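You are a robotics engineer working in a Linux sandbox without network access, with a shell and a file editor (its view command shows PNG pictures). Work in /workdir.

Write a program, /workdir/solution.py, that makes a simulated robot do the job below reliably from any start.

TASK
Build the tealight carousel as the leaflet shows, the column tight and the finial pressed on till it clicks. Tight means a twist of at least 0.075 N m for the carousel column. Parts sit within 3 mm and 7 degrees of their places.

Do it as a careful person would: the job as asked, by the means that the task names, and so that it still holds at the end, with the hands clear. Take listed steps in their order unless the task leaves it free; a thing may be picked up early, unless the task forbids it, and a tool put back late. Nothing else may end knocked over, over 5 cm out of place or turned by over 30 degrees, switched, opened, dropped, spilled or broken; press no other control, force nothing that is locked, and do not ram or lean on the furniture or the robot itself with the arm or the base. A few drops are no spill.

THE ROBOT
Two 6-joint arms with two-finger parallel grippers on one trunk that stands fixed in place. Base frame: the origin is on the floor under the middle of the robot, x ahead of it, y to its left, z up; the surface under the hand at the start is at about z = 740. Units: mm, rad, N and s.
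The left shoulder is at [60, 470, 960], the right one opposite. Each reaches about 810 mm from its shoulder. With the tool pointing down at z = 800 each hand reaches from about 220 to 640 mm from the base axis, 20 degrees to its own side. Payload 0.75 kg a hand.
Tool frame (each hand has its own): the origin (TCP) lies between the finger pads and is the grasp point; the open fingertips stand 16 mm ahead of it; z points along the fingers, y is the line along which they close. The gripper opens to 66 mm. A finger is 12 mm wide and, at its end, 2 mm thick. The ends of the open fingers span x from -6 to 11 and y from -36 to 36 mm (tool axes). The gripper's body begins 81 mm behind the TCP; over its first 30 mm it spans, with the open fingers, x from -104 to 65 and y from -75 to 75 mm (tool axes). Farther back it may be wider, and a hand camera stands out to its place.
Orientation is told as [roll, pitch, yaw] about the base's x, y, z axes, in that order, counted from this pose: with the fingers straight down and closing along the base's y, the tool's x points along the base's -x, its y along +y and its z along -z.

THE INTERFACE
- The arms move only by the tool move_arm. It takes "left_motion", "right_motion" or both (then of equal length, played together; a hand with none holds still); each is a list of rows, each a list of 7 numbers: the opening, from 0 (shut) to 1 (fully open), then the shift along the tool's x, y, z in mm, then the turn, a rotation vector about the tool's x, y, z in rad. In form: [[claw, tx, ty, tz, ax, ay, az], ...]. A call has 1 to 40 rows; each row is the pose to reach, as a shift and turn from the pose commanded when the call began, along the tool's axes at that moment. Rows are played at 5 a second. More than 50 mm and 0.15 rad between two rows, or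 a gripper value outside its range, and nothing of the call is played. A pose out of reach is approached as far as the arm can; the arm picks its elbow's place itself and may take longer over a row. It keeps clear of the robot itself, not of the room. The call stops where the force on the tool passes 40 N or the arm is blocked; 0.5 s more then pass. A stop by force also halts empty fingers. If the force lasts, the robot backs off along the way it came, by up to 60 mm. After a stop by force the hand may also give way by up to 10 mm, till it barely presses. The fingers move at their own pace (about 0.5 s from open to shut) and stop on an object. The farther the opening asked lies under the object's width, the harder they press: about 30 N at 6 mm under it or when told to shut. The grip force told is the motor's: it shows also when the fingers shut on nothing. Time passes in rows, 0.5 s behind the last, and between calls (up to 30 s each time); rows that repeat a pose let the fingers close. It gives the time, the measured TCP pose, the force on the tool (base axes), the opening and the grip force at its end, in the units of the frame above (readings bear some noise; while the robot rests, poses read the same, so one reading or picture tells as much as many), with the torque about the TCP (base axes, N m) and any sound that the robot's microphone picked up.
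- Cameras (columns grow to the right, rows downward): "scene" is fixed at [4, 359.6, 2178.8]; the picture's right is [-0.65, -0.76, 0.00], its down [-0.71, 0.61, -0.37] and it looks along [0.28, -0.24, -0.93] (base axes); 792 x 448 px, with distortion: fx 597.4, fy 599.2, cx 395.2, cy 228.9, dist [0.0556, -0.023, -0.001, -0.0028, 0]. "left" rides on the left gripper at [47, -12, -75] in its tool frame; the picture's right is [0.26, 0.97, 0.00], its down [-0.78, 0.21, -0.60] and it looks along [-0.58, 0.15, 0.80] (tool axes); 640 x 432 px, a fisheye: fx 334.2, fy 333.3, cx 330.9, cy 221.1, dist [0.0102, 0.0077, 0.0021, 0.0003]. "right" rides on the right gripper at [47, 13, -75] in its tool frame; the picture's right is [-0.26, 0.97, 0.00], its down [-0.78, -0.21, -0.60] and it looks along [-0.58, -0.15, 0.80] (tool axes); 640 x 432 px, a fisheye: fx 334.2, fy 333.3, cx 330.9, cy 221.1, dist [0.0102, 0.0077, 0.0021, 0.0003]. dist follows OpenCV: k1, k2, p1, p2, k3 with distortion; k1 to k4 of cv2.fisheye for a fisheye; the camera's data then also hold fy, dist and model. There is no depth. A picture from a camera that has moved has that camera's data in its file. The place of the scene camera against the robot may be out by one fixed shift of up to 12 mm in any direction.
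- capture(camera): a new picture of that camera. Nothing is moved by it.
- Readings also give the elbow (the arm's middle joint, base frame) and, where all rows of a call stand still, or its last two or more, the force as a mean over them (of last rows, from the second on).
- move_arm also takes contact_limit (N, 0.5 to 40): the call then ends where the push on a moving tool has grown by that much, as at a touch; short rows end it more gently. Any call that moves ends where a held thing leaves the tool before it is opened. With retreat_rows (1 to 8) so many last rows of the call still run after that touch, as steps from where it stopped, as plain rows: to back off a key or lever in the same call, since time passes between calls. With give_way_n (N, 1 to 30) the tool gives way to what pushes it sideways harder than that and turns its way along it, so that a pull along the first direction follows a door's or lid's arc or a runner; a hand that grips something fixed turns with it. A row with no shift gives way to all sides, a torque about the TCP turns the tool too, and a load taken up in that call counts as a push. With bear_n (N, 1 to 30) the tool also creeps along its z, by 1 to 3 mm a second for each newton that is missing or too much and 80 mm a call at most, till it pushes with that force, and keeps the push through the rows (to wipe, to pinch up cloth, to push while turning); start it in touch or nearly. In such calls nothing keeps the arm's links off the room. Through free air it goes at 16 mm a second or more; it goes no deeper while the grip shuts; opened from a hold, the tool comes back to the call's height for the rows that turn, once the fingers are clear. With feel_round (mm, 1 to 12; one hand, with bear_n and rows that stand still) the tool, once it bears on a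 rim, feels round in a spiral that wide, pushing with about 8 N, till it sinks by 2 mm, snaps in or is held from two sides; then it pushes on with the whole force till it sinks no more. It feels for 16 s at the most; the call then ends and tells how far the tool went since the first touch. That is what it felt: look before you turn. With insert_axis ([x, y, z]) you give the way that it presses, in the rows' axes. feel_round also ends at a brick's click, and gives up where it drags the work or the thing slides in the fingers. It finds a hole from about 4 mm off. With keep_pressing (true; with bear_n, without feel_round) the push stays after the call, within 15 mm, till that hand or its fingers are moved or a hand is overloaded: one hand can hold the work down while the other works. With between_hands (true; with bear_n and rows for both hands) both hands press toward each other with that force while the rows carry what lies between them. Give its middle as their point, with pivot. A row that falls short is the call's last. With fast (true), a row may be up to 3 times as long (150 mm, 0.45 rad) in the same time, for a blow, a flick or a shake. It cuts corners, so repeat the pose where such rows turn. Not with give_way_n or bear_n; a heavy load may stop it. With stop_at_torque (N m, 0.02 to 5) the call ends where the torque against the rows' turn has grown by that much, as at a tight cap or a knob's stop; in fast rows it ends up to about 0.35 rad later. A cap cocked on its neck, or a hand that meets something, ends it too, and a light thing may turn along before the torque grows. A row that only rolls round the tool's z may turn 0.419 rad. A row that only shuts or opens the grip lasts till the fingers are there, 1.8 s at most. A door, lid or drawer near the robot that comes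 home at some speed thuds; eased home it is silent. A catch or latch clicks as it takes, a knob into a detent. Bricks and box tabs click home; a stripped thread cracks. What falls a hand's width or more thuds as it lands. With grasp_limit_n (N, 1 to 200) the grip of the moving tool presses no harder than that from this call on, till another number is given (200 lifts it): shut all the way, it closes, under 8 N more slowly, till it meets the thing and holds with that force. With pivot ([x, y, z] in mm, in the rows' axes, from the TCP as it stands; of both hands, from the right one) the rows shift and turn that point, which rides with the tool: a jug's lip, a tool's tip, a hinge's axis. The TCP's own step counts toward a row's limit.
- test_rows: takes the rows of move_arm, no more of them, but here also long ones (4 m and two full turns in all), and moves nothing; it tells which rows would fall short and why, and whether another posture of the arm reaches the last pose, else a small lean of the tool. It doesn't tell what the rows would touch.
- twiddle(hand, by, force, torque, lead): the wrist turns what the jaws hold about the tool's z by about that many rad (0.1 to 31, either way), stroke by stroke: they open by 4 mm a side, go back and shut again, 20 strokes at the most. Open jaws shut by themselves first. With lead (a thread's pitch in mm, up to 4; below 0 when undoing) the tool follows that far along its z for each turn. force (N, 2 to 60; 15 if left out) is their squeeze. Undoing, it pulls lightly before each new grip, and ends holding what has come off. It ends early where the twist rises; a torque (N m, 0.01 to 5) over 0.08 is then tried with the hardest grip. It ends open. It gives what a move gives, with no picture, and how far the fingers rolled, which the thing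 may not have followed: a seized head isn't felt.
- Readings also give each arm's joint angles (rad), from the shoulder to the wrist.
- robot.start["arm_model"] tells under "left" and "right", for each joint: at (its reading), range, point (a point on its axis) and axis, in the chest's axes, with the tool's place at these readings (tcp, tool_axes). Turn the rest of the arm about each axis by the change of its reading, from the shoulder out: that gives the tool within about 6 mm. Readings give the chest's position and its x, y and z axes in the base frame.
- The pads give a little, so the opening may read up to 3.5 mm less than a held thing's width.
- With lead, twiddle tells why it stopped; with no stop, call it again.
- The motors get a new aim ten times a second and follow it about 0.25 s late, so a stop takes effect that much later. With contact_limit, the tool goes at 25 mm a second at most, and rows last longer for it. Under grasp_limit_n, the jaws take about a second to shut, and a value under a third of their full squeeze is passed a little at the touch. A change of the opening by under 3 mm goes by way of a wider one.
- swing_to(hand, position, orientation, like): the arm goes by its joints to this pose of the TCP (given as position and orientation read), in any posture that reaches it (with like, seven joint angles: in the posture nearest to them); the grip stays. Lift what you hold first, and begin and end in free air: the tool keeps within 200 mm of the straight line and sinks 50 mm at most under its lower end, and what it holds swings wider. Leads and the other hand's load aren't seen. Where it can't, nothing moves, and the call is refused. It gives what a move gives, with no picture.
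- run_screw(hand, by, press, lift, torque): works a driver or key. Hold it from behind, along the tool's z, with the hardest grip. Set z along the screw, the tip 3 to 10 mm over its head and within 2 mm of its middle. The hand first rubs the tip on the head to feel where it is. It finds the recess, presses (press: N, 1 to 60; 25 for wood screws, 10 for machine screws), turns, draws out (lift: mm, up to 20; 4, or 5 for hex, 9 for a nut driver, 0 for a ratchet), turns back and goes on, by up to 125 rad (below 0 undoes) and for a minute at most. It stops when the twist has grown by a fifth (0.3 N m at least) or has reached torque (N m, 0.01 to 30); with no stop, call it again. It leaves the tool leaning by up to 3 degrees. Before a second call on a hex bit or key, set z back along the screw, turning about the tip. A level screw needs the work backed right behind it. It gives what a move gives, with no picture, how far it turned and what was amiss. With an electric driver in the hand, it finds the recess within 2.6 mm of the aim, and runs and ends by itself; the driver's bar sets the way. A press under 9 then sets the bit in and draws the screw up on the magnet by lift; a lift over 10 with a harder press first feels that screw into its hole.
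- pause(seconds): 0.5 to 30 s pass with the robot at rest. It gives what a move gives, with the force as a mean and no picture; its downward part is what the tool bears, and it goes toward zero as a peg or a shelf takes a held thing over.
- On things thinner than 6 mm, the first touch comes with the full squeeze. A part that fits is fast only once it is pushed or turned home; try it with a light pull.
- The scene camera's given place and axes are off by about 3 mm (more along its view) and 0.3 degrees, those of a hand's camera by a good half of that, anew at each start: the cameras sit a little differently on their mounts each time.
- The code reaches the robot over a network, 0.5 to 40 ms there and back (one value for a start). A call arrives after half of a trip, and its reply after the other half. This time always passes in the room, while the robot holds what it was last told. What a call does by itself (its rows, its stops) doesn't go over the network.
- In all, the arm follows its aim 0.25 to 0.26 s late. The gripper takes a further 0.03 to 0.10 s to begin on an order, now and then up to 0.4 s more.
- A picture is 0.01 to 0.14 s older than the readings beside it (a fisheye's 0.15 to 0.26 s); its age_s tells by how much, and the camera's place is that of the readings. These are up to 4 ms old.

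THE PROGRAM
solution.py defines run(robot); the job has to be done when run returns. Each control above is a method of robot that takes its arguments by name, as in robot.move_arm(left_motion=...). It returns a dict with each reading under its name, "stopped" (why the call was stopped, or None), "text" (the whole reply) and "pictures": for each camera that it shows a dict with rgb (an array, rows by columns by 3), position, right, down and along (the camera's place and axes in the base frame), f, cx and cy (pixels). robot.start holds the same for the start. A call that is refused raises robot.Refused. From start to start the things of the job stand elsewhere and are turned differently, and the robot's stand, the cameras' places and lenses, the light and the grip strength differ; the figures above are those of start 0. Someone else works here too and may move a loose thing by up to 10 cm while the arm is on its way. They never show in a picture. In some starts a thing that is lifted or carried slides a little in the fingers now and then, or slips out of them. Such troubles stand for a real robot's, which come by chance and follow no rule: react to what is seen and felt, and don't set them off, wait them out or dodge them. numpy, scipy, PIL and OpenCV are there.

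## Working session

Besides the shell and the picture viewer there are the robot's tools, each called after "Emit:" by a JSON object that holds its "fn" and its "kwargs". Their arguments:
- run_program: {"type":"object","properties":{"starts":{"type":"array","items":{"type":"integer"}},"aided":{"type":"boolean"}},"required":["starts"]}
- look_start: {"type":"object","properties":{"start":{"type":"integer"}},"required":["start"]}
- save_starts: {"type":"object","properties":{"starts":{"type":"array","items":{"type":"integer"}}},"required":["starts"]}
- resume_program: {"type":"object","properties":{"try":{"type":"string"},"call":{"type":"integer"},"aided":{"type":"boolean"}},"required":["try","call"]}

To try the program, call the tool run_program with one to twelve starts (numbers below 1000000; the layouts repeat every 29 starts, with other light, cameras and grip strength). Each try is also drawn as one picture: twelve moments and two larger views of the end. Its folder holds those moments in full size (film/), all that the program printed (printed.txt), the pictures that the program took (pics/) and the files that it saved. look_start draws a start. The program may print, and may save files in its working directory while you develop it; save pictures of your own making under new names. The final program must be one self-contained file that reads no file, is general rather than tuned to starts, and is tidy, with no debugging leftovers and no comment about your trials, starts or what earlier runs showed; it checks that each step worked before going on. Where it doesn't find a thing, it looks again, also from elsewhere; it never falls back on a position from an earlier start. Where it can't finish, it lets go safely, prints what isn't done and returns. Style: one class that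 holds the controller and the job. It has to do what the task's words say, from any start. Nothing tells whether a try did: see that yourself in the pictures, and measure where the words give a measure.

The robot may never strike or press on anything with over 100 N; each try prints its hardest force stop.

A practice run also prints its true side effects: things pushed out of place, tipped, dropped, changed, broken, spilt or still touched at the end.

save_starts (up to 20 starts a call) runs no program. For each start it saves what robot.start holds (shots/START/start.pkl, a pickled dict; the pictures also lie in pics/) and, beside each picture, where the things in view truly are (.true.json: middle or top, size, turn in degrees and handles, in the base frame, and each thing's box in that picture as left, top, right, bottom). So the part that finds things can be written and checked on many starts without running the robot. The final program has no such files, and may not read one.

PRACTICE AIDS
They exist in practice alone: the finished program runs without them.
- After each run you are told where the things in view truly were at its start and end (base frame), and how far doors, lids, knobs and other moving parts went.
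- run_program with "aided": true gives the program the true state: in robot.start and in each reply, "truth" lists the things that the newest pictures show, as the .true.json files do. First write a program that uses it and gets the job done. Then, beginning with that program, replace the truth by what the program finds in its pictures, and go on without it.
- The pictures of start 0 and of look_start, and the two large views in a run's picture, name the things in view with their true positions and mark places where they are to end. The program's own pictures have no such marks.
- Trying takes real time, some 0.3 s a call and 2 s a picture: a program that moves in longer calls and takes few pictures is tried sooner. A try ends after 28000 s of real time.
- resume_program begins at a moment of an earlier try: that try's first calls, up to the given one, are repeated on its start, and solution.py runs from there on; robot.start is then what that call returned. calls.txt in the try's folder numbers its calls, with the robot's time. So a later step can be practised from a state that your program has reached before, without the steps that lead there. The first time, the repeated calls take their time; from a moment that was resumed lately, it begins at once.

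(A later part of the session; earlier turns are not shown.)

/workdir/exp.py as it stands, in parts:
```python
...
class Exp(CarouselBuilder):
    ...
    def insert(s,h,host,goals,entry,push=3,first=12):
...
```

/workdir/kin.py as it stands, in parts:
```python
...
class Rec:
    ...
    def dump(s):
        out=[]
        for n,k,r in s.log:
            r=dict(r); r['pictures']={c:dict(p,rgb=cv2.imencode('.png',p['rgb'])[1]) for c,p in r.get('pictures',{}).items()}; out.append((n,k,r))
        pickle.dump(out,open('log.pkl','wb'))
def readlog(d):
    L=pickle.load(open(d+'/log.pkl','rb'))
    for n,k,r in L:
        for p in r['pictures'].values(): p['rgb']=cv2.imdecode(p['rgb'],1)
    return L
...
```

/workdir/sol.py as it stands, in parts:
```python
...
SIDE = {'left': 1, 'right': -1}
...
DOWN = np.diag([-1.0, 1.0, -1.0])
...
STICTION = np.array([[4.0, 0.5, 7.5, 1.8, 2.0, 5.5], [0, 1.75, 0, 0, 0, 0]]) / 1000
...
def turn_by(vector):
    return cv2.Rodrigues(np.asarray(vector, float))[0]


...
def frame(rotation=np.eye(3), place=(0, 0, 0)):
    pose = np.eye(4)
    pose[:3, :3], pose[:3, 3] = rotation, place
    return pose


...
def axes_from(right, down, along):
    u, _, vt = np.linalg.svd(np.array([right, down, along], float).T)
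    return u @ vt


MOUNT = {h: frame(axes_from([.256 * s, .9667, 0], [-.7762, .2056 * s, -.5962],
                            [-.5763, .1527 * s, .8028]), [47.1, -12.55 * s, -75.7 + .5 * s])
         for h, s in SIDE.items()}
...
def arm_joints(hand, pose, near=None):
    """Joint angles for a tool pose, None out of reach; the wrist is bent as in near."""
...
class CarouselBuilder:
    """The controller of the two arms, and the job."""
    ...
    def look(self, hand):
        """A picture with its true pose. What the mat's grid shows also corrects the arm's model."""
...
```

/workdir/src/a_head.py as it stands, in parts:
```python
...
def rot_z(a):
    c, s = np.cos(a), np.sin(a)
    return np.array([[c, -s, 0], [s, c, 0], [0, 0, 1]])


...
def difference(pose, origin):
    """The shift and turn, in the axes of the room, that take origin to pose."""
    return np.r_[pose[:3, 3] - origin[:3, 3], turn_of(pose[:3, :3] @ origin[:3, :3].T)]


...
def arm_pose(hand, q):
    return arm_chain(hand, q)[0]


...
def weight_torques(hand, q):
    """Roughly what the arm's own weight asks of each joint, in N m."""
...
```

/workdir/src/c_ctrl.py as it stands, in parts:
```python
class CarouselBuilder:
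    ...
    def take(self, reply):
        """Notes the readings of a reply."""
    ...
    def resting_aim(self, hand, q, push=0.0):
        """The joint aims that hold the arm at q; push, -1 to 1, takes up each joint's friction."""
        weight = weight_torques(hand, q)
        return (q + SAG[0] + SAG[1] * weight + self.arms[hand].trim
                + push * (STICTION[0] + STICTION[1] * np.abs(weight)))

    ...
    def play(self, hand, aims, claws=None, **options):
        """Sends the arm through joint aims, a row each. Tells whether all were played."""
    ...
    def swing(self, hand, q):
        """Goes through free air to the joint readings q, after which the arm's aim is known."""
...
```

```bash
cd /workdir; cat > an9.py <<'E'
from sol import *
from kin import readlog
np.set_printoptions(precision=1,suppress=True,linewidth=190,sign=' ')
L=readlog('runs/009_start0')
def rd(r,h):
    pose = frame(Rotation.from_euler('xyz', r[h + '_orientation']).as_matrix() @ DOWN, r[h + '_position'])
    told = np.delete(r[h + '_joint angles'], 2) * np.where([1, 0, 0, 1, 0, 1], -SIDE[h], 1)
    return arm_joints(h,pose,told),told
cmd={}; qprev={}
f=lambda v:' '.join('%6.1f'%x for x in v*1000)
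for i,(n,k,r) in enumerate(L):
    if n=='swing_to':
        cmd[k['hand']]=frame(Rotation.from_euler('xyz',k['orientation']).as_matrix()@DOWN,k['position']); qprev[k['hand']]=rd(r,k['hand'])[0]
    if n=='move_arm':
        h='left' if 'left_motion' in k else 'right'; rows=k[h+'_motion']; q,told=rd(r,h)
        P=[cmd[h]@frame(turn_by(x[4:]),x[1:4]) for x in rows]; cmd[h]=P[-1]; A=[arm_joints(h,p,q) for p in P]
        if 28<i<75: print('%3d %s n%2d'%(i,h[0],len(rows)),'push',f(A[max(-2,-len(A))]-qprev[h]),'| moved',f(q-qprev[h]),'| push-q',f(A[max(-2,-len(A))]-q),'| aim-q',f(A[-1]-q))
        qprev[h]=q
E
python3 an9.py
```

```text
 29 r n 9 push   14.0 -175.1   85.2    8.5   54.7   -8.8 | moved    9.2 -141.9   89.3    0.7   52.3    0.5 | push-q    4.8  -33.2   -4.1    7.9    2.3   -9.3 | aim-q    0.8  -20.2  -11.6    6.1    0.3   -3.8
 30 r n 2 push    0.8  -20.2  -11.6    6.1    0.3   -3.8 | moved   -0.3   -0.3   -1.1    3.6    7.0   -2.4 | push-q    1.1  -19.9  -10.5    2.5   -6.7   -1.4 | aim-q    1.1  -19.9  -10.5    2.5   -6.7   -1.4
 32 r n 8 push  219.9  314.7 -632.4  185.2  697.9 -274.2 | moved  219.4  321.0 -612.4  182.3  696.6 -268.2 | push-q    0.4   -6.4  -20.0    2.9    1.3   -6.1 | aim-q   -3.6  -21.6  -12.5    1.1   -0.7   -0.6
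 34 r n 2 push   -3.6  -21.6  -12.5    1.1   -0.7   -0.6 | moved   -0.2   -0.1   -0.1   -0.2   -1.7   -0.2 | push-q   -3.4  -21.5  -12.4    1.3    1.0   -0.4 | aim-q   -3.4  -21.5  -12.4    1.3    1.0   -0.4
 35 r n 5 push   -7.4   43.4    7.0    3.6  -63.4  -22.8 | moved   -1.7   52.0   13.0    4.0  -61.0  -13.5 | push-q   -5.6   -8.6   -6.0   -0.4   -2.5   -9.3 | aim-q   -1.6  -24.0  -13.5   -2.2   -0.5   -3.8
 36 r n 3 push   -5.6  -39.3  -21.0   -4.0   -1.4   -9.4 | moved   -0.1   -1.9   -0.6   -5.8   -2.9   -5.2 | push-q   -5.5  -37.4  -20.4    1.8    1.5   -4.2 | aim-q   -1.5  -22.0  -12.9    3.6    2.6    1.3
 37 r n 5 push   -6.2   16.6   -2.2    7.7  -25.3    7.3 | moved   -1.4   24.7    3.1    7.8  -27.4    3.2 | push-q   -4.8   -8.0   -5.3   -0.2    2.0    4.2 | aim-q   -0.8  -23.4  -12.8   -2.0    4.0   -1.3
 38 r n 3 push   -1.1  -38.2  -20.2   -3.8    6.1   -6.8 | moved    0.3   -4.2    1.8   -6.0   -5.1   -1.7 | push-q   -1.4  -34.0  -22.0    2.2   11.2   -5.2 | aim-q   -1.1  -19.2  -14.6    4.0    9.2    0.3
 39 r n 3 push   -2.7   -2.3  -23.4    7.1   15.1   -1.9 | moved    0.4    2.4   -7.3    2.0   17.8    0.1 | push-q   -3.1   -4.7  -16.1    5.1   -2.6   -2.0 | aim-q   -1.6  -20.1   -8.6    3.3   -4.6    0.1
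 40 r n 3 push   -5.0   -8.0    1.2    4.7  -11.6   -2.6 | moved   -0.8   -0.2    6.6    4.2   -8.6   -2.5 | push-q   -4.2   -7.8   -5.4    0.5   -3.0   -0.1 | aim-q   -1.2  -19.5  -12.9   -0.6   -1.0    2.3
 41 r n 3 push   -1.0   -3.9  -21.4   -4.2   -3.6    8.9 | moved    0.1    0.7   -2.9   -0.4   -2.9    3.1 | push-q   -1.0   -4.6  -18.5   -3.8   -0.7    5.7 | aim-q   -1.3  -19.7  -11.0   -2.0    1.3    0.2
 42 r n 2 push   -1.3  -19.7  -11.0   -2.0    1.3    0.2 | moved   -0.4    0.0   -0.4   -0.2   -1.6   -0.3 | push-q   -0.9  -19.7  -10.6   -1.9    2.9    0.6 | aim-q   -0.9  -19.7  -10.6   -1.9    2.9    0.6
 43 r n 6 push   -3.2  -82.4  -31.8   -1.0   62.5    2.7 | moved   -0.9  -41.3  -18.1   -0.5   61.4    0.0 | push-q   -2.4  -41.1  -13.7   -0.5    1.1    2.7 | aim-q   -0.8  -25.8   -6.2   -0.1   -0.9    1.0
 45 r n 8 push -233.8 -224.3  347.2    0.3 -121.0 -374.1 | moved -233.7 -214.0  345.8   -1.5 -114.5 -372.3 | push-q   -0.1  -10.3    1.3    1.8   -6.6   -1.8 | aim-q   -0.1  -24.1    1.3    1.8   -6.6   -1.8
 46 r n 4 push    4.1    6.0   15.8    3.8  -31.4   -8.1 | moved    0.3   16.0   12.1   -0.6  -25.2   -0.0 | push-q    3.7  -10.1    3.7    4.4   -6.2   -8.1 | aim-q   -0.3  -23.9   -3.8    2.6   -4.2   -2.6
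 48 r n 3 push   -6.1    8.1    2.2    6.6  -19.6  -13.7 | moved   -1.0   15.5    4.5    8.2  -12.5   -6.0 | push-q   -5.1   -7.4   -2.3   -1.6   -7.1   -7.7 | aim-q   -1.2  -21.3   -9.8   -3.4   -5.1   -2.2
 49 r n 3 push   -1.2  -35.1   -2.3   -5.2   -7.1   -7.7 | moved    0.3   -0.3    0.2   -0.6   -5.0   -4.6 | push-q   -1.5  -34.8   -2.4   -4.6   -2.1   -3.0 | aim-q   -1.5  -20.9   -9.9   -2.8   -0.1    2.5
 50 r n 3 push   -2.9  -36.4   -1.8   -5.8   -1.7    8.8 | moved    0.3    0.0   -0.5   -2.1   -0.2    1.3 | push-q   -3.2  -36.4   -1.4   -3.7   -1.5    7.6 | aim-q   -2.0  -22.6   -8.9   -1.9   -0.2    2.1
 51 r n 3 push   -4.6  -38.1   -0.5   -2.6   -1.4    4.8 | moved   -0.2   -0.2    0.4   -0.7    1.7    0.1 | push-q   -4.4  -37.9   -0.9   -2.0   -3.1    4.6 | aim-q   -2.0  -24.0   -8.4   -1.4   -2.1    2.1
 52 r n 3 push   -3.6  -39.5   -0.3   -0.5   -5.2    4.0 | moved    0.0   -2.2    1.2   -0.7   -3.4    2.2 | push-q   -3.6  -37.2   -1.5    0.2   -1.8    1.8 | aim-q   -2.2  -23.3   -9.0   -0.5    0.2    0.1
 54 r n 3 push    4.1   -7.9  -20.0   -6.5    7.3   14.8 | moved   -0.6    0.3   -2.8   -9.1   12.3   12.9 | push-q    4.7   -8.2  -17.2    2.6   -5.0    1.9 | aim-q    0.7  -22.1   -9.7    4.4   -7.0   -3.6
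 55 r n 3 push    4.7  -11.2  -14.3    6.2   -8.9   -9.0 | moved    0.4    0.3   -0.7    5.3   -8.5   -5.2 | push-q    4.2  -11.5  -13.6    0.8   -0.4   -3.8 | aim-q    0.2  -22.4   -9.0   -1.0    1.6    1.7
 56 r n 3 push    5.4  -15.6   -8.2   -0.8    4.6    6.2 | moved   -0.2    0.4   -1.5   -1.3    8.1   -0.4 | push-q    5.6  -16.1   -6.7    0.5   -3.5    6.6 | aim-q    1.6  -22.6   -7.4    0.4   -5.5    2.5
 57 r n 3 push    6.8  -22.2    0.9    2.9  -10.5    8.5 | moved    2.2   -1.3    9.4    0.8  -10.0    1.6 | push-q    4.6  -20.9   -8.5    2.0   -0.5    6.9 | aim-q    0.6  -21.3  -16.0    0.2    1.5    1.4
 58 r n 3 push    1.6   -6.7  -27.4    1.4    5.5   -1.5 | moved    0.9    1.3   -6.4   -2.2    4.4    3.0 | push-q    0.7   -8.0  -21.0    3.6    1.1   -4.5 | aim-q   -0.3  -21.9  -13.5    2.6   -0.9   -1.8
 59 r n 3 push   -3.4  -20.9  -21.7    5.8   -2.1   -9.1 | moved   -0.9   -0.3   -8.2    1.1    1.6   -2.4 | push-q   -2.4  -20.6  -13.5    4.7   -3.6   -6.6 | aim-q    0.3  -21.6   -6.0    2.9   -2.7   -1.1
 61 r n 5 push    5.0    2.2    3.8    2.7   -6.6    6.6 | moved    0.7    6.2   10.9   -1.0  -10.1    1.0 | push-q    4.3   -4.0   -7.2    3.7    3.5    5.7 | aim-q    0.5  -17.9  -14.7    3.3    5.5    0.2
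 62 r n 5 push    2.0    6.6  -19.8    5.1   -9.7    4.3 | moved   -0.6   10.3   -9.0    4.9   -5.3   -1.0 | push-q    2.5   -3.8  -10.8    0.2   -4.5    5.3 | aim-q    1.1  -17.7   -3.3   -1.6   -2.5    1.2
 64 r n 1 push    0.2  -21.9   -9.4    2.1   -1.7   -0.6 | moved    0.5   -0.4    0.8   -2.1   -1.0    1.5 | push-q   -0.3  -21.4  -10.2    4.2   -0.8   -2.1 | aim-q   -0.3  -21.4  -10.2    4.2   -0.8   -2.1
 65 r n 2 push   -0.3  -21.4  -10.2    4.2   -0.8   -2.1 | moved    0.5   -0.9    0.0    6.1    0.4   -0.3 | push-q   -0.8  -20.5  -10.2   -1.8   -1.2   -1.7 | aim-q   -0.8  -20.5  -10.2   -1.8   -1.2   -1.7
 66 r n 6 push   -3.8  -83.6  -37.7    0.8   68.9    1.3 | moved   -1.2  -48.6  -22.3   -1.1   63.8   -2.9 | push-q   -2.6  -35.0  -15.4    1.9    5.1    4.2 | aim-q    0.6  -21.1   -7.9    2.7    3.1    2.5
 68 r n16 push  122.4 -272.1  536.2 -258.6 -384.8 1495.6 | moved  117.6 -269.4  540.9 -253.0 -377.8 1494.0 | push-q    4.7   -2.7   -4.8   -5.6   -7.0    1.6 | aim-q    0.7  -13.9  -12.3   -3.8   -5.0   -3.9
 70 r n 2 push    0.7  -13.9  -12.3   -3.8   -5.0   -3.9 | moved    0.3    0.0   -1.1   -2.2   -0.0   -0.3 | push-q    0.4  -13.9  -11.2   -1.6   -5.0   -3.6 | aim-q    0.4  -13.9  -11.2   -1.6   -5.0   -3.6
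 71 r n 5 push  -19.1   71.2  -17.3  -11.6  -84.0  -27.1 | moved  -13.3   74.3   -0.3  -13.2  -82.2  -14.7 | push-q   -5.7   -3.1  -16.9    1.6   -1.8  -12.4 | aim-q   -1.7  -14.6   -9.4    3.4    0.2   -6.9
 72 r n 3 push   -5.8   -3.1  -16.3    4.8    2.4  -12.5 | moved    0.0    3.4   -1.4    6.9   -0.4   -6.8 | push-q   -5.8   -6.5  -14.9   -2.1    2.8   -5.7 | aim-q   -1.8  -18.0   -8.1   -3.9    0.8   -0.2
 73 r n 3 push   -6.8  -16.7   -4.5   -8.1    4.4    2.2 | moved   -3.4   -0.0    0.4   -6.4    4.3   -1.3 | push-q   -3.4  -16.6   -4.8   -1.7    0.1    3.5 | aim-q    0.6  -17.9   -8.2    0.1   -1.9    1.3
 74 r n 5 push   -8.3   29.5  -20.3  -10.3  -35.4   14.4 | moved   -1.7   35.6   -4.9   -4.5  -31.2    6.4 | push-q   -6.6   -6.1  -15.4   -5.8   -4.2    8.1 | aim-q   -2.6  -17.7   -7.9   -4.0   -2.2    2.6
```

```bash
cd /workdir; cat > solution.py <<'E'
import sys; sys.path.insert(0,'/workdir')
from exp import *
f=lambda v:' '.join('%6.1f'%x for x in v*1000)
def run(robot):
    robot=Rec(robot); s=Exp(robot); h='right'; a=s.arms[h]
    q0=arm_joints(h,frame(rot_z(.7)@DOWN,[420,-60,880])); s.swing(h,q0); A0=s.resting_aim(h,q0); out=open('o.txt','w')
    def rep(tag): print('%-6s %6.1f'%(tag,s.reply['time_s']),f(a.q-q0),difference(arm_pose(h,a.q),arm_pose(h,q0))[:3],file=out)
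    rep('swing')
    for i in range(25): s.play(h,[A0]); rep('zero')
    for i in range(8): s.take(robot.pause(seconds=.5)); rep('pause')
    for i in range(4): s.take(robot.pause(seconds=3)); rep('pause3')
    for i in range(6): s.play(h,[A0]*10); rep('zero10')
    e=np.array([.02,.04,.03,.02,.02,.02])
    for i in range(12): s.play(h,[A0-e]*3+[A0-e*.5,A0,A0]); rep('back')
    db=STICTION[0]+STICTION[1]*abs(weight_torques(h,q0))
    for i in range(10):
        s.play(h,[A0+db*g*(-1)**k for k,g in enumerate((1.8,1.6,1.4,1.2,1.,.8,.6)) for _ in range(2)]+[A0]); rep('dith')
    s.play(h,[A0-e]*3+[A0-e*.5,A0,A0])
    for i in range(25): s.play(h,[A0+np.array([1,1,1,0,0,0])*.001*i]); rep('ramp%d'%i)
    out.close(); robot.dump()
E
```

```text
(no output)
```

Emit:
{"fn": "run_program", "kwargs": {"starts": [0]}}

```text
start 0: the program ran to its end; ended at 133 s after 92 calls; force stops 0; side effects: none; picture: runs/010_start0/film.png
truly, at the start (base frame, mm): beeswax tealight middle [293.0, 33.0, 756.0], turned 152.0 degrees; beeswax tealight middle [282.0, 170.0, 756.0], turned 135.0 degrees; beeswax tealight middle [322.0, -122.0, 756.0], turned -161.0 degrees; beeswax tealight middle [315.0, -302.0, 756.0], turned -165.0 degrees; carousel base middle [509.0, -19.0, 764.0], turned 175.0 degrees; green deck middle [293.0, 264.0, 761.0], turned -4.0 degrees; wooden tulip middle [527.0, -213.0, 767.0], turned -109.0 degrees; wooden tulip middle [299.0, -246.0, 767.0], turned 76.0 degrees; wooden tulip middle [312.0, -192.0, 767.0], turned -148.0 degrees; vane hub middle [564.0, -160.0, 758.0], turned -90.0 degrees; card vane middle [370.0, 420.0, 747.0], turned 138.0 degrees; card vane middle [405.0, 255.0, 769.0], turned 0.0 degrees; card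 vane middle [542.0, 413.0, 754.0], turned -13.0 degrees; card vane middle [456.0, -175.0, 762.0], turned -95.0 degrees; card vane middle [645.0, -360.0, 758.0], turned -86.0 degrees; card vane middle [517.0, -369.0, 752.0], turned -67.0 degrees
truly, at the end (base frame, mm): beeswax tealight middle [293.0, 33.0, 756.0], turned 152.0 degrees; beeswax tealight middle [282.0, 170.0, 756.0], turned 135.0 degrees; beeswax tealight middle [322.0, -122.0, 756.0], turned -161.0 degrees; beeswax tealight middle [315.0, -302.0, 756.0], turned -165.0 degrees; carousel base middle [509.0, -19.0, 764.0], turned 175.0 degrees; green deck middle [293.0, 264.0, 761.0], turned -4.0 degrees; wooden tulip middle [527.0, -213.0, 767.0], turned -109.0 degrees; wooden tulip middle [299.0, -246.0, 767.0], turned 76.0 degrees; wooden tulip middle [312.0, -192.0, 767.0], turned -148.0 degrees; vane hub middle [564.0, -160.0, 758.0], turned -90.0 degrees; card vane middle [370.0, 420.0, 747.0], turned 138.0 degrees; card vane middle [405.0, 255.0, 769.0], turned 0.0 degrees; card vane middle [542.0, 413.0, 754.0], turned -13.0 degrees; card vane middle [456.0, -175.0, 762.0], turned -95.0 degrees; card vane middle [645.0, -360.0, 758.0], turned -86.0 degrees; card vane middle [517.0, -369.0, 752.0], turned -67.0 degrees
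```

```bash
cd /workdir; cat runs/010_start0/o.txt
```

```text
swing     1.9    1.8  -11.4    2.4    2.0    8.7    5.4 [-2.  -0.2  5.5]
zero      2.7    2.3  -10.1    0.1    1.4    5.8    4.0 [-1.4  0.7  5.5]
zero      3.4    2.3  -10.1    0.1    1.4    5.8    4.0 [-1.4  0.7  5.5]
zero      4.1    2.1   -9.8   -0.5    1.4    6.0    3.9 [-1.3  0.7  5.5]
zero      4.8    2.1   -9.8   -0.5    1.4    6.0    3.9 [-1.3  0.7  5.5]
zero      5.5    2.0   -9.5   -0.8    1.4    6.0    3.8 [-1.2  0.7  5.4]
zero      6.3    2.1  -10.4    0.8    1.2    4.3    3.8 [-1.2  0.7  5.4]
zero      7.0    1.9  -10.1    0.3    1.2    4.5    3.7 [-1.1  0.7  5.4]
zero      7.7    2.0   -9.7   -0.3    1.2    4.8    3.8 [-1.1  0.8  5.4]
zero      8.4    1.9   -9.3   -0.7    1.2    4.8    3.7 [-1.   0.8  5.3]
zero      9.1    1.9   -9.3   -0.7    1.2    4.8    3.7 [-1.   0.8  5.3]
zero      9.9    1.9   -9.3   -0.7    1.2    4.8    3.7 [-1.   0.8  5.3]
zero     10.6    1.8   -9.0   -1.1    1.2    4.8    3.5 [-0.9  0.8  5.2]
zero     11.3    1.8   -9.0   -1.1    1.2    4.8    3.5 [-0.9  0.8  5.2]
zero     12.0    1.0   -8.9   -0.4    1.2    4.1    2.8 [-0.6  0.5  5. ]
zero     12.7    1.0   -8.8   -0.2    1.2    3.9    2.8 [-0.6  0.5  4.9]
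zero     13.5    0.9   -9.2    0.4    1.2    3.6    2.6 [-0.6  0.4  4.9]
zero     14.2    0.7   -8.9   -0.2    1.2    3.8    2.5 [-0.5  0.4  4.9]
zero     14.9    0.7   -8.8    0.0    1.2    3.5    2.5 [-0.5  0.4  4.8]
zero     15.6    0.7   -8.8    0.0    1.2    3.5    2.5 [-0.5  0.4  4.8]
zero     16.3    0.6   -8.5   -0.5    1.2    3.8    2.4 [-0.4  0.4  4.8]
zero     17.1    0.6   -8.4   -0.3    1.2    3.5    2.4 [-0.4  0.4  4.7]
zero     17.8    0.6   -8.4   -0.3    1.2    3.5    2.4 [-0.4  0.4  4.7]
zero     18.5    0.6   -8.4   -0.3    1.2    3.5    2.4 [-0.4  0.4  4.7]
zero     19.2    0.5   -8.1   -0.7    1.2    3.5    2.2 [-0.3  0.4  4.6]
zero     19.9   -0.3   -8.3   -0.2    3.3    3.0    1.1 [-0.3  0.4  4.6]
pause    20.9   -0.3   -8.3   -0.2    3.3    3.0    1.1 [-0.3  0.4  4.6]
pause    21.9   -0.3   -8.2   -0.0    3.3    2.7    1.1 [-0.3  0.4  4.5]
pause    23.0   -0.4   -7.9   -0.6    3.3    3.0    1.0 [-0.2  0.4  4.5]
pause    24.0   -0.2   -7.9   -0.6    3.3    3.0    1.3 [-0.3  0.5  4.5]
pause    25.0   -0.2   -7.9   -0.6    3.3    3.0    1.3 [-0.3  0.5  4.5]
pause    26.0   -0.3   -7.5   -1.0    3.3    3.0    1.1 [-0.2  0.5  4.4]
pause    27.0   -0.3   -7.5   -1.0    3.3    3.0    1.1 [-0.2  0.5  4.4]
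pause    28.0   -0.3   -7.5   -1.0    3.3    3.0    1.1 [-0.2  0.5  4.4]
pause3   31.5   -0.5   -7.4   -0.5    3.3    2.4    0.9 [-0.1  0.4  4.2]
pause3   35.0   -0.6   -6.4   -2.0    3.4    3.9    0.8 [-0.1  0.4  4.1]
pause3   38.5   -0.7   -6.1   -2.3    3.4    3.8    0.6 [-0.   0.4  4. ]
pause3   42.0   -1.0   -6.0   -2.1    3.4    3.5    0.4 [0.1 0.3 3.9]
zero10   44.6   -1.1   -5.7   -2.6    3.4    3.8    0.2 [0.2 0.3 3.9]
zero10   47.1   -1.1   -5.6   -2.4    3.4    3.5    0.2 [0.2 0.3 3.8]
zero10   49.6   -1.1   -5.6   -2.3    3.4    3.3    0.2 [0.2 0.3 3.7]
zero10   52.1   -1.1   -5.6   -2.3    3.4    3.3    0.2 [0.2 0.3 3.7]
zero10   54.6   -1.3   -5.2   -2.6    3.4    3.2    0.1 [0.3 0.3 3.6]
zero10   57.2   -1.4   -5.4   -1.8    3.4    2.7   -0.0 [0.3 0.2 3.5]
back     58.9   -2.7  -12.7   -6.5   -3.0   -1.6   -7.2 [3.5 0.8 8.9]
back     60.6   -3.3  -13.8   -3.9   -1.0   -3.4   -8.2 [3.3 0.7 8.7]
back     62.4   -2.2  -13.8   -5.6   -3.2   -2.4   -4.6 [3.3 1.  9.2]
back     64.1   -3.1  -12.8   -5.4   -0.1    4.1   -4.1 [ 2.3 -0.   8.6]
back     65.8   -3.7  -16.8   -1.3   -0.1   -3.1   -4.7 [3.  0.3 9.6]
back     67.5   -3.4  -14.4   -6.4   -2.3   -2.1   -7.0 [3.8 0.8 9.8]
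back     69.2   -3.4  -13.1   -9.8   -0.5   -1.3   -5.3 [ 3.9  1.5 10.1]
back     71.0   -2.4  -12.4   -9.8   -2.7    3.4   -7.0 [3.2 0.8 9.7]
back     72.7   -4.7   -9.7   -5.8    0.3    3.3   -5.7 [ 2.9 -0.5  7. ]
back     74.4   -3.3  -17.6    0.1   -1.2   -4.6   -6.1 [3.  0.3 9.6]
back     76.1   -4.4  -13.7   -7.3   -0.2   -1.1   -5.4 [3.9 0.7 9.7]
back     77.8   -1.2  -12.1   -7.0   -4.5    2.6   -3.4 [2.6 0.6 8.7]
dith     81.3    0.1   -5.1    3.0   -2.3    0.4    2.5 [-0.  -0.6  1.9]
dith     84.9   -0.6   -1.9   -1.3   -1.7    5.4   -3.3 [ 0.1 -0.9  1.4]
dith     88.4    0.6    1.6   -2.7   -3.7    3.6   -0.7 [ 0.2 -0.4 -0.1]
dith     91.9    0.4    1.6   -4.6   -1.7    5.3   -1.3 [ 0.1 -0.1  0.5]
dith     95.5    0.6   -4.5    3.7   -1.7    3.2   -2.1 [-0.8 -0.9  1.4]
dith     99.0    0.4    0.3   -2.2   -0.7   -3.0   -2.5 [0.7 0.9 0.5]
dith    102.5    0.2    0.5   -5.0   -0.5    1.5   -1.7 [0.6 0.7 1.2]
dith    106.0   -1.7    2.3   -6.3    0.3    6.0   -4.7 [ 0.8 -0.4  0.6]
dith    109.6   -0.3   -3.2    3.3   -1.7    2.2   -3.0 [-0.3 -1.1  0.8]
dith    113.1   -1.0   -5.9    6.9    0.0   -1.0   -3.0 [-0.3 -1.2  1.2]
ramp0   115.5   -3.4  -12.2   -6.1   -3.1   -2.5   -4.8 [3.8 0.6 8.5]
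ramp1   116.2   -2.9  -12.4    2.7   -4.7   -7.8   -0.0 [ 3.1 -0.3  6. ]
ramp2   117.0   -3.0  -11.7    4.8   -4.4   -8.6   -0.1 [ 2.8 -0.6  5. ]
ramp3   117.7   -1.0   -8.9    5.5   -4.0    3.9    1.8 [ 0.  -2.   3.2]
ramp4   118.4   -0.8   -6.7    3.0   -3.7    6.4    1.8 [-0.1 -1.9  2.8]
ramp5   119.1    2.6   -6.8    3.5   -4.3    2.0    3.4 [-0.9 -0.2  2.7]
ramp6   119.8    2.0   -4.9    2.3   -4.8   -1.7    0.9 [0.  0.2 2. ]
ramp7   120.6    3.6   -5.3    8.1   -4.8   -7.1    0.5 [-0.9  0.5  0.5]
ramp8   121.4    4.0   -6.9   14.5   -4.6  -10.9    0.9 [-1.6  0.1 -0.5]
ramp9   122.1    4.7   -5.8   12.1   -2.6   -2.9    0.2 [-2.9 -0.2 -0.4]
ramp10  122.8    6.0   -3.6   11.1   -4.0    0.2    1.8 [-3.6 -0.3 -1.3]
ramp11  123.5    6.0   -4.4   12.6   -3.6   -4.6    1.6 [-3.2  0.2 -1.3]
ramp12  124.3    7.5   -4.1   13.1   -3.0   -8.5    1.1 [-3.5  1.3 -1.6]
ramp13  125.0    7.9   -1.8   14.7   -3.2   -0.2    1.4 [-5.1 -0.3 -3.3]
ramp14  125.7   10.0   -0.7   13.6   -3.6   -3.2    2.7 [-5.4  1.  -3.6]
ramp15  126.4   10.0   -0.8   17.9   -3.8   -8.4   -0.3 [-5.4  0.9 -4.8]
ramp16  127.2   11.8    0.1   17.8   -3.5   -7.3    0.5 [-6.4  1.4 -5.3]
ramp17  127.9   11.9    3.5   19.5   -3.4    1.7    0.5 [-8.1 -0.5 -7.6]
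ramp18  128.6   14.0    5.9   17.1   -3.1    3.7    0.5 [-9.   0.3 -8.2]
ramp19  129.3   14.2    6.2   16.9   -3.5    0.7    0.8 [-8.6  0.8 -8.3]
ramp20  130.0   16.8    6.1   17.4   -4.1   -3.7    1.6 [-9.1  2.2 -8.4]
ramp21  130.7   17.3    7.1   18.9   -4.1   -6.2    2.1 [-9.3  2.4 -9.4]
ramp22  131.5   17.9   10.0   20.6   -3.8    4.4    1.5 [-11.4   0.5 -11.4]
ramp23  132.2   19.2   11.4   20.1   -2.7    4.3    0.6 [-12.1   1.1 -12. ]
ramp24  132.9   20.3   11.8   18.9   -4.4    0.3    2.1 [-11.6   2.1 -11.9]
```

```bash
cd /workdir; cat > solution.py <<'E'
import sys; sys.path.insert(0,'/workdir')
from exp import *
f=lambda v:' '.join('%6.1f'%x for x in v*1000)
def run(robot):
    robot=Rec(robot); s=Exp(robot); h='right'; a=s.arms[h]
    q0=arm_joints(h,frame(rot_z(.7)@DOWN,[420,-60,880])); s.swing(h,q0); A0=s.resting_aim(h,q0); out=open('o.txt','w')
    def rep(tag):
        told=np.delete(s.reply[h+'_joint angles'],2)
        print('%-6s %5.1f'%(tag,s.reply['time_s']),f(a.q-q0),difference(arm_pose(h,a.q),arm_pose(h,q0))[:3].round(1),((told-a.q)*1000).round().astype(int),file=out)
    def raw(rows,**k): s.take(robot.move_arm(right_motion=rows,**k))
    for d in (.001,.05,.3):
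        for i in range(8): raw([[1,d*(-1)**i,0,0,0,0,0]]); rep('t%g'%d)
    for i in range(6): raw([[1,0,0,0,0,0,.001*(-1)**i]]); rep('roll')
    for i in range(6): raw([[1-.1*(i%2),0,0,0,0,0,0]]); rep('claw')
    e=np.array([.02,.04,.03,.02,.02,.02])
    for i in range(8): s.play(h,[A0-e]*3+[A0-e*.5]+[A0]*8); rep('back8')
    for i in range(8): s.swing(h,q0-e); s.swing(h,q0); rep('swing')
    for i in range(8): s.swing(h,q0+np.array([1,1,1,0,0,0])*.001*i); rep('sramp')
    s.swing(h,q0)
    for i in range(8): s.play(h,[A0-e]*3); s.play(h,[A0-e*.5,A0],contact_limit=30); rep('limit')
    out.close(); robot.dump()
E
```

```text
(no output)
```

Emit:
{"fn": "run_program", "kwargs": {"starts": [0]}}

```text
start 0: the program ran to its end; ended at 98 s after 86 calls; force stops 0; side effects: none; picture: runs/011_start0/film.png
truly, at the start (base frame, mm): beeswax tealight middle [293.0, 33.0, 756.0], turned 152.0 degrees; beeswax tealight middle [282.0, 170.0, 756.0], turned 135.0 degrees; beeswax tealight middle [322.0, -122.0, 756.0], turned -161.0 degrees; beeswax tealight middle [315.0, -302.0, 756.0], turned -165.0 degrees; carousel base middle [509.0, -19.0, 764.0], turned 175.0 degrees; green deck middle [293.0, 264.0, 761.0], turned -4.0 degrees; wooden tulip middle [527.0, -213.0, 767.0], turned -109.0 degrees; wooden tulip middle [299.0, -246.0, 767.0], turned 76.0 degrees; wooden tulip middle [312.0, -192.0, 767.0], turned -148.0 degrees; vane hub middle [564.0, -160.0, 758.0], turned -90.0 degrees; card vane middle [370.0, 420.0, 747.0], turned 138.0 degrees; card vane middle [405.0, 255.0, 769.0], turned 0.0 degrees; card vane middle [542.0, 413.0, 754.0], turned -13.0 degrees; card vane middle [456.0, -175.0, 762.0], turned -95.0 degrees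; card vane middle [645.0, -360.0, 758.0], turned -86.0 degrees; card vane middle [517.0, -369.0, 752.0], turned -67.0 degrees
truly, at the end (base frame, mm): beeswax tealight middle [293.0, 33.0, 756.0], turned 152.0 degrees; beeswax tealight middle [282.0, 170.0, 756.0], turned 135.0 degrees; beeswax tealight middle [322.0, -122.0, 756.0], turned -161.0 degrees; beeswax tealight middle [315.0, -302.0, 756.0], turned -165.0 degrees; carousel base middle [509.0, -19.0, 764.0], turned 175.0 degrees; green deck middle [293.0, 264.0, 761.0], turned -4.0 degrees; wooden tulip middle [527.0, -213.0, 767.0], turned -109.0 degrees; wooden tulip middle [299.0, -246.0, 767.0], turned 76.0 degrees; wooden tulip middle [312.0, -192.0, 767.0], turned -148.0 degrees; vane hub middle [564.0, -160.0, 758.0], turned -90.0 degrees; card vane middle [370.0, 420.0, 747.0], turned 138.0 degrees; card vane middle [405.0, 255.0, 769.0], turned 0.0 degrees; card vane middle [542.0, 413.0, 754.0], turned -13.0 degrees; card vane middle [456.0, -175.0, 762.0], turned -95.0 degrees; card vane middle [645.0, -360.0, 758.0], turned -86.0 degrees; card vane middle [517.0, -369.0, 752.0], turned -67.0 degrees
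```

```bash
cd /workdir; cat runs/011_start0/o.txt
```

```text
t0.001   2.5    1.8  -11.3    2.8    2.0    8.1    5.4 [-2.  -0.2  5.3] [ 0  2 -3  0  2 -2]
t0.001   3.2    1.8  -10.6    1.7    2.0    8.7    5.4 [-1.9 -0.1  5.3] [ 0  1 -2  0  2 -2]
t0.001   4.0    1.8  -10.7    1.5    2.0    8.9    5.4 [-1.9 -0.1  5.4] [ 0  1 -2  0  1 -2]
t0.001   4.7    1.9  -11.8    3.6    1.7    6.0    5.6 [-1.8 -0.   5.4] [ 0  4 -6  0  4 -2]
t0.001   5.4    1.9  -11.2    2.4    1.7    6.5    5.6 [-1.7  0.1  5.4] [ 0  4 -5  0  4 -2]
t0.001   6.1    1.7  -10.9    1.9    1.7    6.8    5.4 [-1.6  0.1  5.4] [ 0  3 -4  0  4 -2]
t0.001   6.8    1.6  -10.6    1.3    1.7    7.0    5.3 [-1.5  0.1  5.4] [ 0  3 -4  0  3 -2]
t0.001   7.6    1.7  -10.3    0.7    1.7    7.3    5.4 [-1.5  0.2  5.4] [ 0  3 -3  0  3 -2]
t0.05    8.3    1.6  -10.0    0.1    1.7    7.6    5.3 [-1.4  0.2  5.4] [ 0  2 -3  0  3 -2]
t0.05    9.0    1.5   -9.3   -1.0    1.7    8.1    5.2 [-1.3  0.3  5.4] [ 0  2 -2  0  2 -1]
t0.05    9.7    1.5   -9.3   -1.0    1.7    8.1    5.2 [-1.3  0.3  5.4] [ 0  2 -2  0  2 -1]
t0.05   10.4    1.3   -8.7   -2.1    1.7    8.6    5.0 [-1.1  0.3  5.4] [ 0  1 -1  0  2 -1]
t0.05   11.2    1.4   -8.4   -2.8    1.7    8.9    5.1 [-1.1  0.4  5.4] [ 0  1 -1  0  1 -1]
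t0.05   11.9    1.4   -9.9   -0.0    1.4    5.7    5.1 [-1.   0.4  5.4] [ 0  2 -3  1  5 -1]
t0.05   12.6    1.4   -9.9   -0.0    1.4    5.7    5.1 [-1.   0.4  5.4] [ 0  2 -3  1  5 -1]
t0.05   13.3    1.2   -9.6   -0.6    1.4    5.9    5.0 [-0.9  0.4  5.4] [ 1  3 -5  1  4 -1]
t0.3    14.0    1.3   -9.3   -1.2    1.4    6.2    5.1 [-0.9  0.5  5.4] [ 0  3 -4  1  4 -1]
t0.3    14.7    1.2   -9.0   -1.7    1.4    6.4    5.0 [-0.8  0.5  5.4] [ 1  2 -4  1  4 -1]
t0.3    15.5    0.8   -9.0   -1.3    2.4    5.9    4.4 [-0.8  0.5  5.3] [ 1  2 -4  0  4 -1]
t0.3    16.2    0.7   -8.7   -1.8    2.4    6.1    4.3 [-0.7  0.5  5.3] [ 1  2 -3  0  2 -1]
t0.3    16.9    0.7   -8.7   -1.8    2.4    6.1    4.3 [-0.7  0.5  5.3] [ 1  2 -3  0  2 -1]
t0.3    17.6    0.7   -8.7   -1.8    2.4    6.1    4.3 [-0.7  0.5  5.3] [ 1  2 -3  0  2 -1]
t0.3    18.3    0.7   -8.1   -3.0    2.4    6.7    4.3 [-0.6  0.6  5.3] [ 1  1 -2  0  2 -1]
t0.3    19.0    0.7   -8.0   -2.8    2.4    6.4    4.3 [-0.6  0.6  5.2] [ 1  1 -2  0  2 -1]
roll    19.8    0.7   -8.0   -2.8    2.4    6.4    4.3 [-0.6  0.6  5.2] [ 1  1 -2  0  2 -1]
roll    20.5    0.6   -7.8   -3.6    2.4    6.9    4.1 [-0.5  0.6  5.3] [ 1  1 -2  0  1  0]
roll    21.2    0.6   -7.8   -3.6    2.4    6.9    4.1 [-0.5  0.6  5.3] [ 1  1 -4  0  1  0]
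roll    21.9    0.6   -7.8   -3.6    2.4    6.9    4.1 [-0.5  0.6  5.3] [ 1  1 -4  0  1  0]
roll    22.6    0.6   -7.7   -3.4    2.4    6.7    4.1 [-0.5  0.6  5.2] [ 1  1 -4  0  2 -2]
roll    23.4    0.4   -7.4   -3.9    2.4    6.9    4.0 [-0.4  0.6  5.2] [ 1  3 -3  0  1 -2]
claw    24.1    0.4   -7.4   -3.9    2.4    6.9    4.0 [-0.4  0.6  5.2] [-1  3 -3  0  1 -2]
claw    24.8    0.4   -7.4   -3.9    2.4    6.9    4.0 [-0.4  0.6  5.2] [-1  3 -3  0  1 -2]
claw    26.6    0.5   -6.7   -5.6    2.0   12.0    4.2 [-0.8  0.1  5.3] [-1  2 -2  0  1 -2]
claw    27.5    0.8   -5.2   -2.6    2.6   11.4    3.3 [-1.5 -0.3  3.6] [-1  1  0 -1  0 -2]
claw    29.4    0.2   -6.9    1.8    3.4    0.5    3.6 [-0.6  0.5  3.2] [ 0  2 -2 -1  1 -2]
claw    30.1    0.1   -7.1    2.6    3.4   -0.1    3.5 [-0.6  0.4  3.1] [ 0  3 -3 -1  1 -2]
back8   33.0   -2.9  -13.3   -5.5   -3.3   -4.0   -6.3 [3.8 0.9 8.9] [-1  2 -2  0  1 -1]
back8   35.9   -3.6  -12.5   -6.6    0.3   -0.1   -6.7 [3.2 0.7 8.8] [-1  1 -3  0  1 -1]
back8   38.9   -5.4  -11.9  -12.4    1.3    4.9  -10.6 [ 4.   0.5 10.2] [ 0  0 -2  1 -1  0]
back8   41.8   -4.1  -12.3  -11.6    2.0    2.4   -9.5 [ 3.6  1.3 10.2] [ 0  3 -3  0  2 -1]
back8   44.7   -1.8   -8.8  -12.7   -6.3    6.3   -5.7 [3.4 0.5 8.6] [ 0  2 -4  1  2 -2]
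back8   47.6   -4.3  -12.7   -7.0   -0.7    0.5   -9.2 [3.6 0.3 9. ] [ 0  1 -2 -1  3  0]
back8   50.5   -5.0  -16.4   -0.4    1.0   -4.5   -7.2 [3.4 0.  9.1] [ 1  2 -2 -1  1  0]
back8   53.5   -2.1  -13.3   -6.5   -5.2   -1.7   -5.2 [3.6 0.8 9.2] [ 0  2 -3  2  1  0]
swing   55.0   -5.0  -12.3   -9.4   -1.3   -1.4   -9.8 [4.6 0.7 9.5] [ 0  3 -5 -1  3  0]
swing   56.5   -3.5  -18.1    0.1   -3.8   -7.7   -6.8 [3.9 0.4 9.9] [-1  3 -3  1  2  0]
swing   58.0   -4.0  -16.1   -4.4   -0.6   -4.7   -7.0 [ 3.9  0.9 10.1] [ 0  2 -5  1  4 -2]
swing   59.5   -4.9  -13.1  -10.9    0.0    2.8   -9.9 [ 4.1  0.6 10.4] [ 0  4 -5  0  2  0]
swing   61.1   -2.6  -12.8  -11.1   -5.5    0.4   -6.6 [ 4.3  1.1 10.3] [-2  3 -5  0  3 -1]
swing   62.6   -3.4  -14.2   -7.7   -1.7   -4.1   -8.2 [ 4.2  1.4 10.1] [-1  1 -3  0  1 -1]
swing   64.1   -3.0  -14.6   -6.8   -1.4   -1.7   -5.8 [ 3.5  1.1 10. ] [-1  1 -3 -1  1 -1]
swing   65.6   -3.8  -14.0   -9.2   -1.4   -0.8  -10.6 [ 4.1  1.1 10.4] [ 0  2 -1 -1  0  0]
sramp   66.3   -2.8  -12.5   -7.6   -0.7    1.0   -7.7 [3.  0.9 9.1] [ 1  3 -3  1  2 -2]
sramp   67.1   -2.7  -13.4   -0.6   -0.3   -2.1   -5.6 [2.2 0.2 7.5] [ 0  4 -5  0  3 -2]
sramp   67.8   -2.5  -13.3    0.7   -0.4   -3.4   -3.5 [2.1 0.2 7.1] [ 0  4 -4  0  3 -2]
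sramp   68.5   -2.4  -12.6    4.3   -0.1   -5.9   -3.4 [ 1.7 -0.1  5.6] [ 0  3 -5  0  3 -2]
sramp   69.2   -2.1   -8.2    3.3   -0.3    2.9   -5.1 [ 0.4 -1.4  3.5] [ 0  2 -4  0  3  0]
sramp   70.0    0.5   -6.6    1.1   -0.4    2.6   -2.5 [-0.3 -0.1  3.3] [-1  2 -1  0  1 -1]
sramp   70.7    1.0   -8.7    5.2   -1.4   -5.4   -0.8 [0.1 0.5 3.2] [-1  4 -5  1  3 -1]
sramp   71.4    3.1   -3.8    4.0   -1.6    3.1    0.3 [-1.9 -0.1  0.9] [ 0  3 -4  2  3 -3]
limit   75.3   -5.1  -12.3   -4.3   -0.0    2.5   -7.1 [ 3.1 -0.7  8. ] [ 0  1 -1  0  1 -2]
limit   78.4   -6.1  -16.3   -0.0   -1.0   -4.8   -7.9 [ 4.1 -0.7  8.9] [ 1  3 -3 -1  2 -1]
limit   81.6   -5.5  -11.7  -12.1    1.0    2.5   -7.7 [ 4.4  0.7 10. ] [ 0  2 -4  1  2 -1]
limit   84.7   -5.3   -9.1  -11.2   -0.6    2.2   -6.2 [4.3 0.3 8.3] [ 0  3 -3  1  2 -1]
limit   87.9   -5.0  -11.9   -6.7   -2.8   -0.2   -4.5 [ 4.2 -0.2  8.5] [ 0  0 -1  1  0 -1]
limit   91.2   -5.0  -11.9   -0.1   -1.5    2.1   -4.7 [ 2.6 -1.6  6.5] [ 0  2 -3 -1  2 -1]
limit   94.4   -3.6   -9.8  -14.3   -3.2    2.3   -5.0 [4.5 1.2 9.6] [-1  0  0  0 -1  0]
limit   97.5   -2.5  -13.0   -6.8   -2.8    0.9   -4.0 [3.1 0.6 9.1] [ 0  3 -4  0  2  1]
```

```bash
cd /workdir; cat > an10.py <<'E'
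from sol import *
from kin import readlog
np.set_printoptions(precision=1,suppress=True,linewidth=190,sign=' ')
L=readlog('runs/009_start0')
class R:
    start=L[0][2]
    def capture(s,camera): return s.cur
r=R(); s=CarouselBuilder(r)
for i,(n,k,rep) in enumerate(L[1:],1):
    if n=='capture':
        r.cur=rep; h=k['camera']; v=s.look(h); p=rep['pictures'][h]
        told=frame(axes_from(p['right'],p['down'],p['along']),p['position'])
        d=difference(told,arm_pose(h,s.arms[h].q)@MOUNT[h])
        print(i,h[0],v.on_grid,'miss',v.miss*[1,1,1,1e3,1e3,1e3],'%.0f'%v.surprise,' told-fk',d*[1,1,1,1e3,1e3,1e3],p.get('age_s'))
    else: s.take(rep)
E
python3 an10.py
```

```text
4 l True miss [-5.6 11.7 -0.7 -3.2 -5.6 23.2] 2  told-fk [-0.6  0.7  0.2 -0.9 -0.1  0.4] 0.203
6 l True miss [ 0.5 -1.3  0.3 -1.4 -5.8 -1.5] 3  told-fk [-0.3  0.5  0.3 -0.9 -0.  -1.3] 0.19
9 l True miss [ 1.4  0.9  0.4 -1.5 -2.8 -2.3] 2  told-fk [-0.6  0.6  0.1 -0.1  0.2 -0.5] 0.198
12 r True miss [ -4.4  15.7  -2.2 -15.6 -18.8   8.7] 2  told-fk [ 0.6 -0.3 -0.   0.7  1.3 -0.7] 0.215
14 r True miss [-1.8 -0.3  0.2  0.5  1.1 -0. ] 2  told-fk [ 0.7  0.   0.3  1.4  1.  -1.7] 0.222
17 r True miss [-1.1  0.  -0.6 -2.  -6.2  1.6] 4  told-fk [ 0.3  0.2  0.1  0.1 -0.4 -0.2] 0.226
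20 r True miss [-0.  -0.7 -0.8 -0.1 -1.1  0.9] 2  told-fk [ 0.9  0.4  0.2  1.4  1.   0.1] 0.22
31 r True miss [ 0.4  0.4 -0.4 -0.7 -1.  -0.9] 2  told-fk [ 1.2  0.6  0.3  1.7  0.4 -0.7] 0.218
33 r True miss [ 0.1 -0.2 -0.1 -0.9 -0.1  0.8] 0  told-fk [ 0.6  0.3 -0.2  0.5 -0.4 -1.2] 0.239
44 r True miss [-0.  -0.1 -0.1 -0.1  0.3  0.8] 0  told-fk [ 0.6  0.2  0.2  0.4 -0.2 -1.1] 0.224
47 r True miss [-0.3  0.1 -0.4 -1.7  0.7 -0.5] 2  told-fk [ 0.7  0.1 -0.1  0.8  0.4 -1. ] 0.224
53 r True miss [ 0.2  0.2  0.1 -0.2 -0.6 -0.1] 2  told-fk [ 0.7  0.1  0.3  0.   1.3 -0.6] 0.208
60 r True miss [ 0.3  0.5 -0.3  4.3 -4.7  0.3] 23  told-fk [ 0.5  0.3 -0.2  0.6 -0.4 -0.6] 0.235
63 r True miss [-0.5 -0.6  0.2 -4.2  1.3  0.4] 19  told-fk [ 0.5  0.   0.3 -0.3 -0.5 -0.1] 0.229
67 r True miss [-0.3 -0.4  0.3 -4.8  3.5 -1.4] 20  told-fk [ 0.5  0.  -0.1 -0.5  0.3 -1.9] 0.219
69 r True miss [ 0.9 -0.3 -0.3 -3.7 -6.3  2.9] 19  told-fk [ 0.8  0.  -0.1  0.3  0.1  0.2] 0.23
81 r True miss [-0.8  0.5  0.2  0.3  3.1 -1.4] 10  told-fk [ 0.5  0.2  0.   0.3 -0.5 -0.8] 0.225
86 r True miss [-0.   0.4 -0.1  0.5 -3.  -2.2] 7  told-fk [ 0.6  0.3 -0.2 -0.5  0.1 -1.6] 0.212
93 r True miss [-0.2 -0.3 -0.3 -1.5  1.3 -0.3] 2  told-fk [ 1.   0.5  0.   1.   0.4 -1.8] 0.22
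100 r True miss [-0.1  0.2 -0.2  1.1 -1.9 -0.8] 4  told-fk [ 0.9  0.4  0.  -0.   0.2 -1.2] 0.217
103 r True miss [ 0.2 -0.1  0.  -0.6  1.2  1.4] 5  told-fk [ 1.1  0.4  0.   1.3  0.9  0.7] 0.221
107 r True miss [ 0.   0.2 -0.3  1.5 -1.5  0.6] 4  told-fk [ 0.7  0.2  0.   0.4  0.3 -0.2] 0.221
110 l True miss [-0.5 -0.3 -0.5 -0.  -1.6 -0.4] 2  told-fk [-0.5  1.  -0.1 -0.5  0.9 -1.3] 0.185
120 l True miss [ 0.4 -0.6 -0.1 -2.2 -0.5  2.3] 6  told-fk [-0.5  0.9 -0.  -0.8  1.   0.2] 0.176
126 l True miss [-0.4  0.4 -0.2 -1.   1.3 -1.1] 2  told-fk [-0.5  0.7  0.2  0.2  1.4 -0.6] 0.177
```

```bash
cd /workdir; cat > solution.py <<'E'
import sys; sys.path.insert(0,'/workdir')
from exp import *
f=lambda v:' '.join('%5.1f'%x for x in v*1000)
def run(robot):
    robot=Rec(robot); s=Exp(robot); h='right'; a=s.arms[h]
    q0=arm_joints(h,frame(rot_z(.7)@DOWN,[380,-160,900])); s.swing(h,q0); A0=s.resting_aim(h,q0); out=open('o.txt','w')
    e=np.array([1,1,1,1,-1,1.]); e/=np.linalg.norm(difference(arm_pose(h,q0+e*1e-3),arm_pose(h,q0))[:3])*1e3
    for step,n in ((.25,1),(.45,1),(.7,1),(.1,10),(.25,6),(.45,4),(1,3)):
        s.play(h,[A0-e*25]*4+[A0-e*10,A0,A0]); t=0; R=[]
        for i in range(12):
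            s.play(h,[A0+e*(t+step*(k+1)) for k in range(n)]); t+=step*n
            R.append(difference(arm_pose(h,a.q),arm_pose(h,q0+e*t))*[1,1,1,1e3,1e3,1e3])
        R=np.array(R); print(step,n,'sd',R.std(0),'step sd',np.diff(R,axis=0).std(0),file=out); print(R[:,[0,1,2,4]].T.round(1),file=out)
    out.close(); robot.dump()
E
```

```text
(no output)
```

Emit:
{"fn": "run_program", "kwargs": {"starts": [0]}}

```text
start 0: the program ran to its end; ended at 122 s after 92 calls; force stops 0; side effects: none; picture: runs/012_start0/film.png
truly, at the start (base frame, mm): beeswax tealight middle [293.0, 33.0, 756.0], turned 152.0 degrees; beeswax tealight middle [282.0, 170.0, 756.0], turned 135.0 degrees; beeswax tealight middle [322.0, -122.0, 756.0], turned -161.0 degrees; beeswax tealight middle [315.0, -302.0, 756.0], turned -165.0 degrees; carousel base middle [509.0, -19.0, 764.0], turned 175.0 degrees; green deck middle [293.0, 264.0, 761.0], turned -4.0 degrees; wooden tulip middle [527.0, -213.0, 767.0], turned -109.0 degrees; wooden tulip middle [299.0, -246.0, 767.0], turned 76.0 degrees; wooden tulip middle [312.0, -192.0, 767.0], turned -148.0 degrees; vane hub middle [564.0, -160.0, 758.0], turned -90.0 degrees; card vane middle [370.0, 420.0, 747.0], turned 138.0 degrees; card vane middle [405.0, 255.0, 769.0], turned 0.0 degrees; card vane middle [542.0, 413.0, 754.0], turned -13.0 degrees; card vane middle [456.0, -175.0, 762.0], turned -95.0 degrees; card vane middle [645.0, -360.0, 758.0], turned -86.0 degrees; card vane middle [517.0, -369.0, 752.0], turned -67.0 degrees
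truly, at the end (base frame, mm): beeswax tealight middle [293.0, 33.0, 756.0], turned 152.0 degrees; beeswax tealight middle [282.0, 170.0, 756.0], turned 135.0 degrees; beeswax tealight middle [322.0, -122.0, 756.0], turned -161.0 degrees; beeswax tealight middle [315.0, -302.0, 756.0], turned -165.0 degrees; carousel base middle [509.0, -19.0, 764.0], turned 175.0 degrees; green deck middle [293.0, 264.0, 761.0], turned -4.0 degrees; wooden tulip middle [527.0, -213.0, 767.0], turned -109.0 degrees; wooden tulip middle [299.0, -246.0, 767.0], turned 76.0 degrees; wooden tulip middle [312.0, -192.0, 767.0], turned -148.0 degrees; vane hub middle [564.0, -160.0, 758.0], turned -90.0 degrees; card vane middle [370.0, 420.0, 747.0], turned 138.0 degrees; card vane middle [405.0, 255.0, 769.0], turned 0.0 degrees; card vane middle [542.0, 413.0, 754.0], turned -13.0 degrees; card vane middle [456.0, -175.0, 762.0], turned -95.0 degrees; card vane middle [645.0, -360.0, 758.0], turned -86.0 degrees; card vane middle [517.0, -369.0, 752.0], turned -67.0 degrees
```

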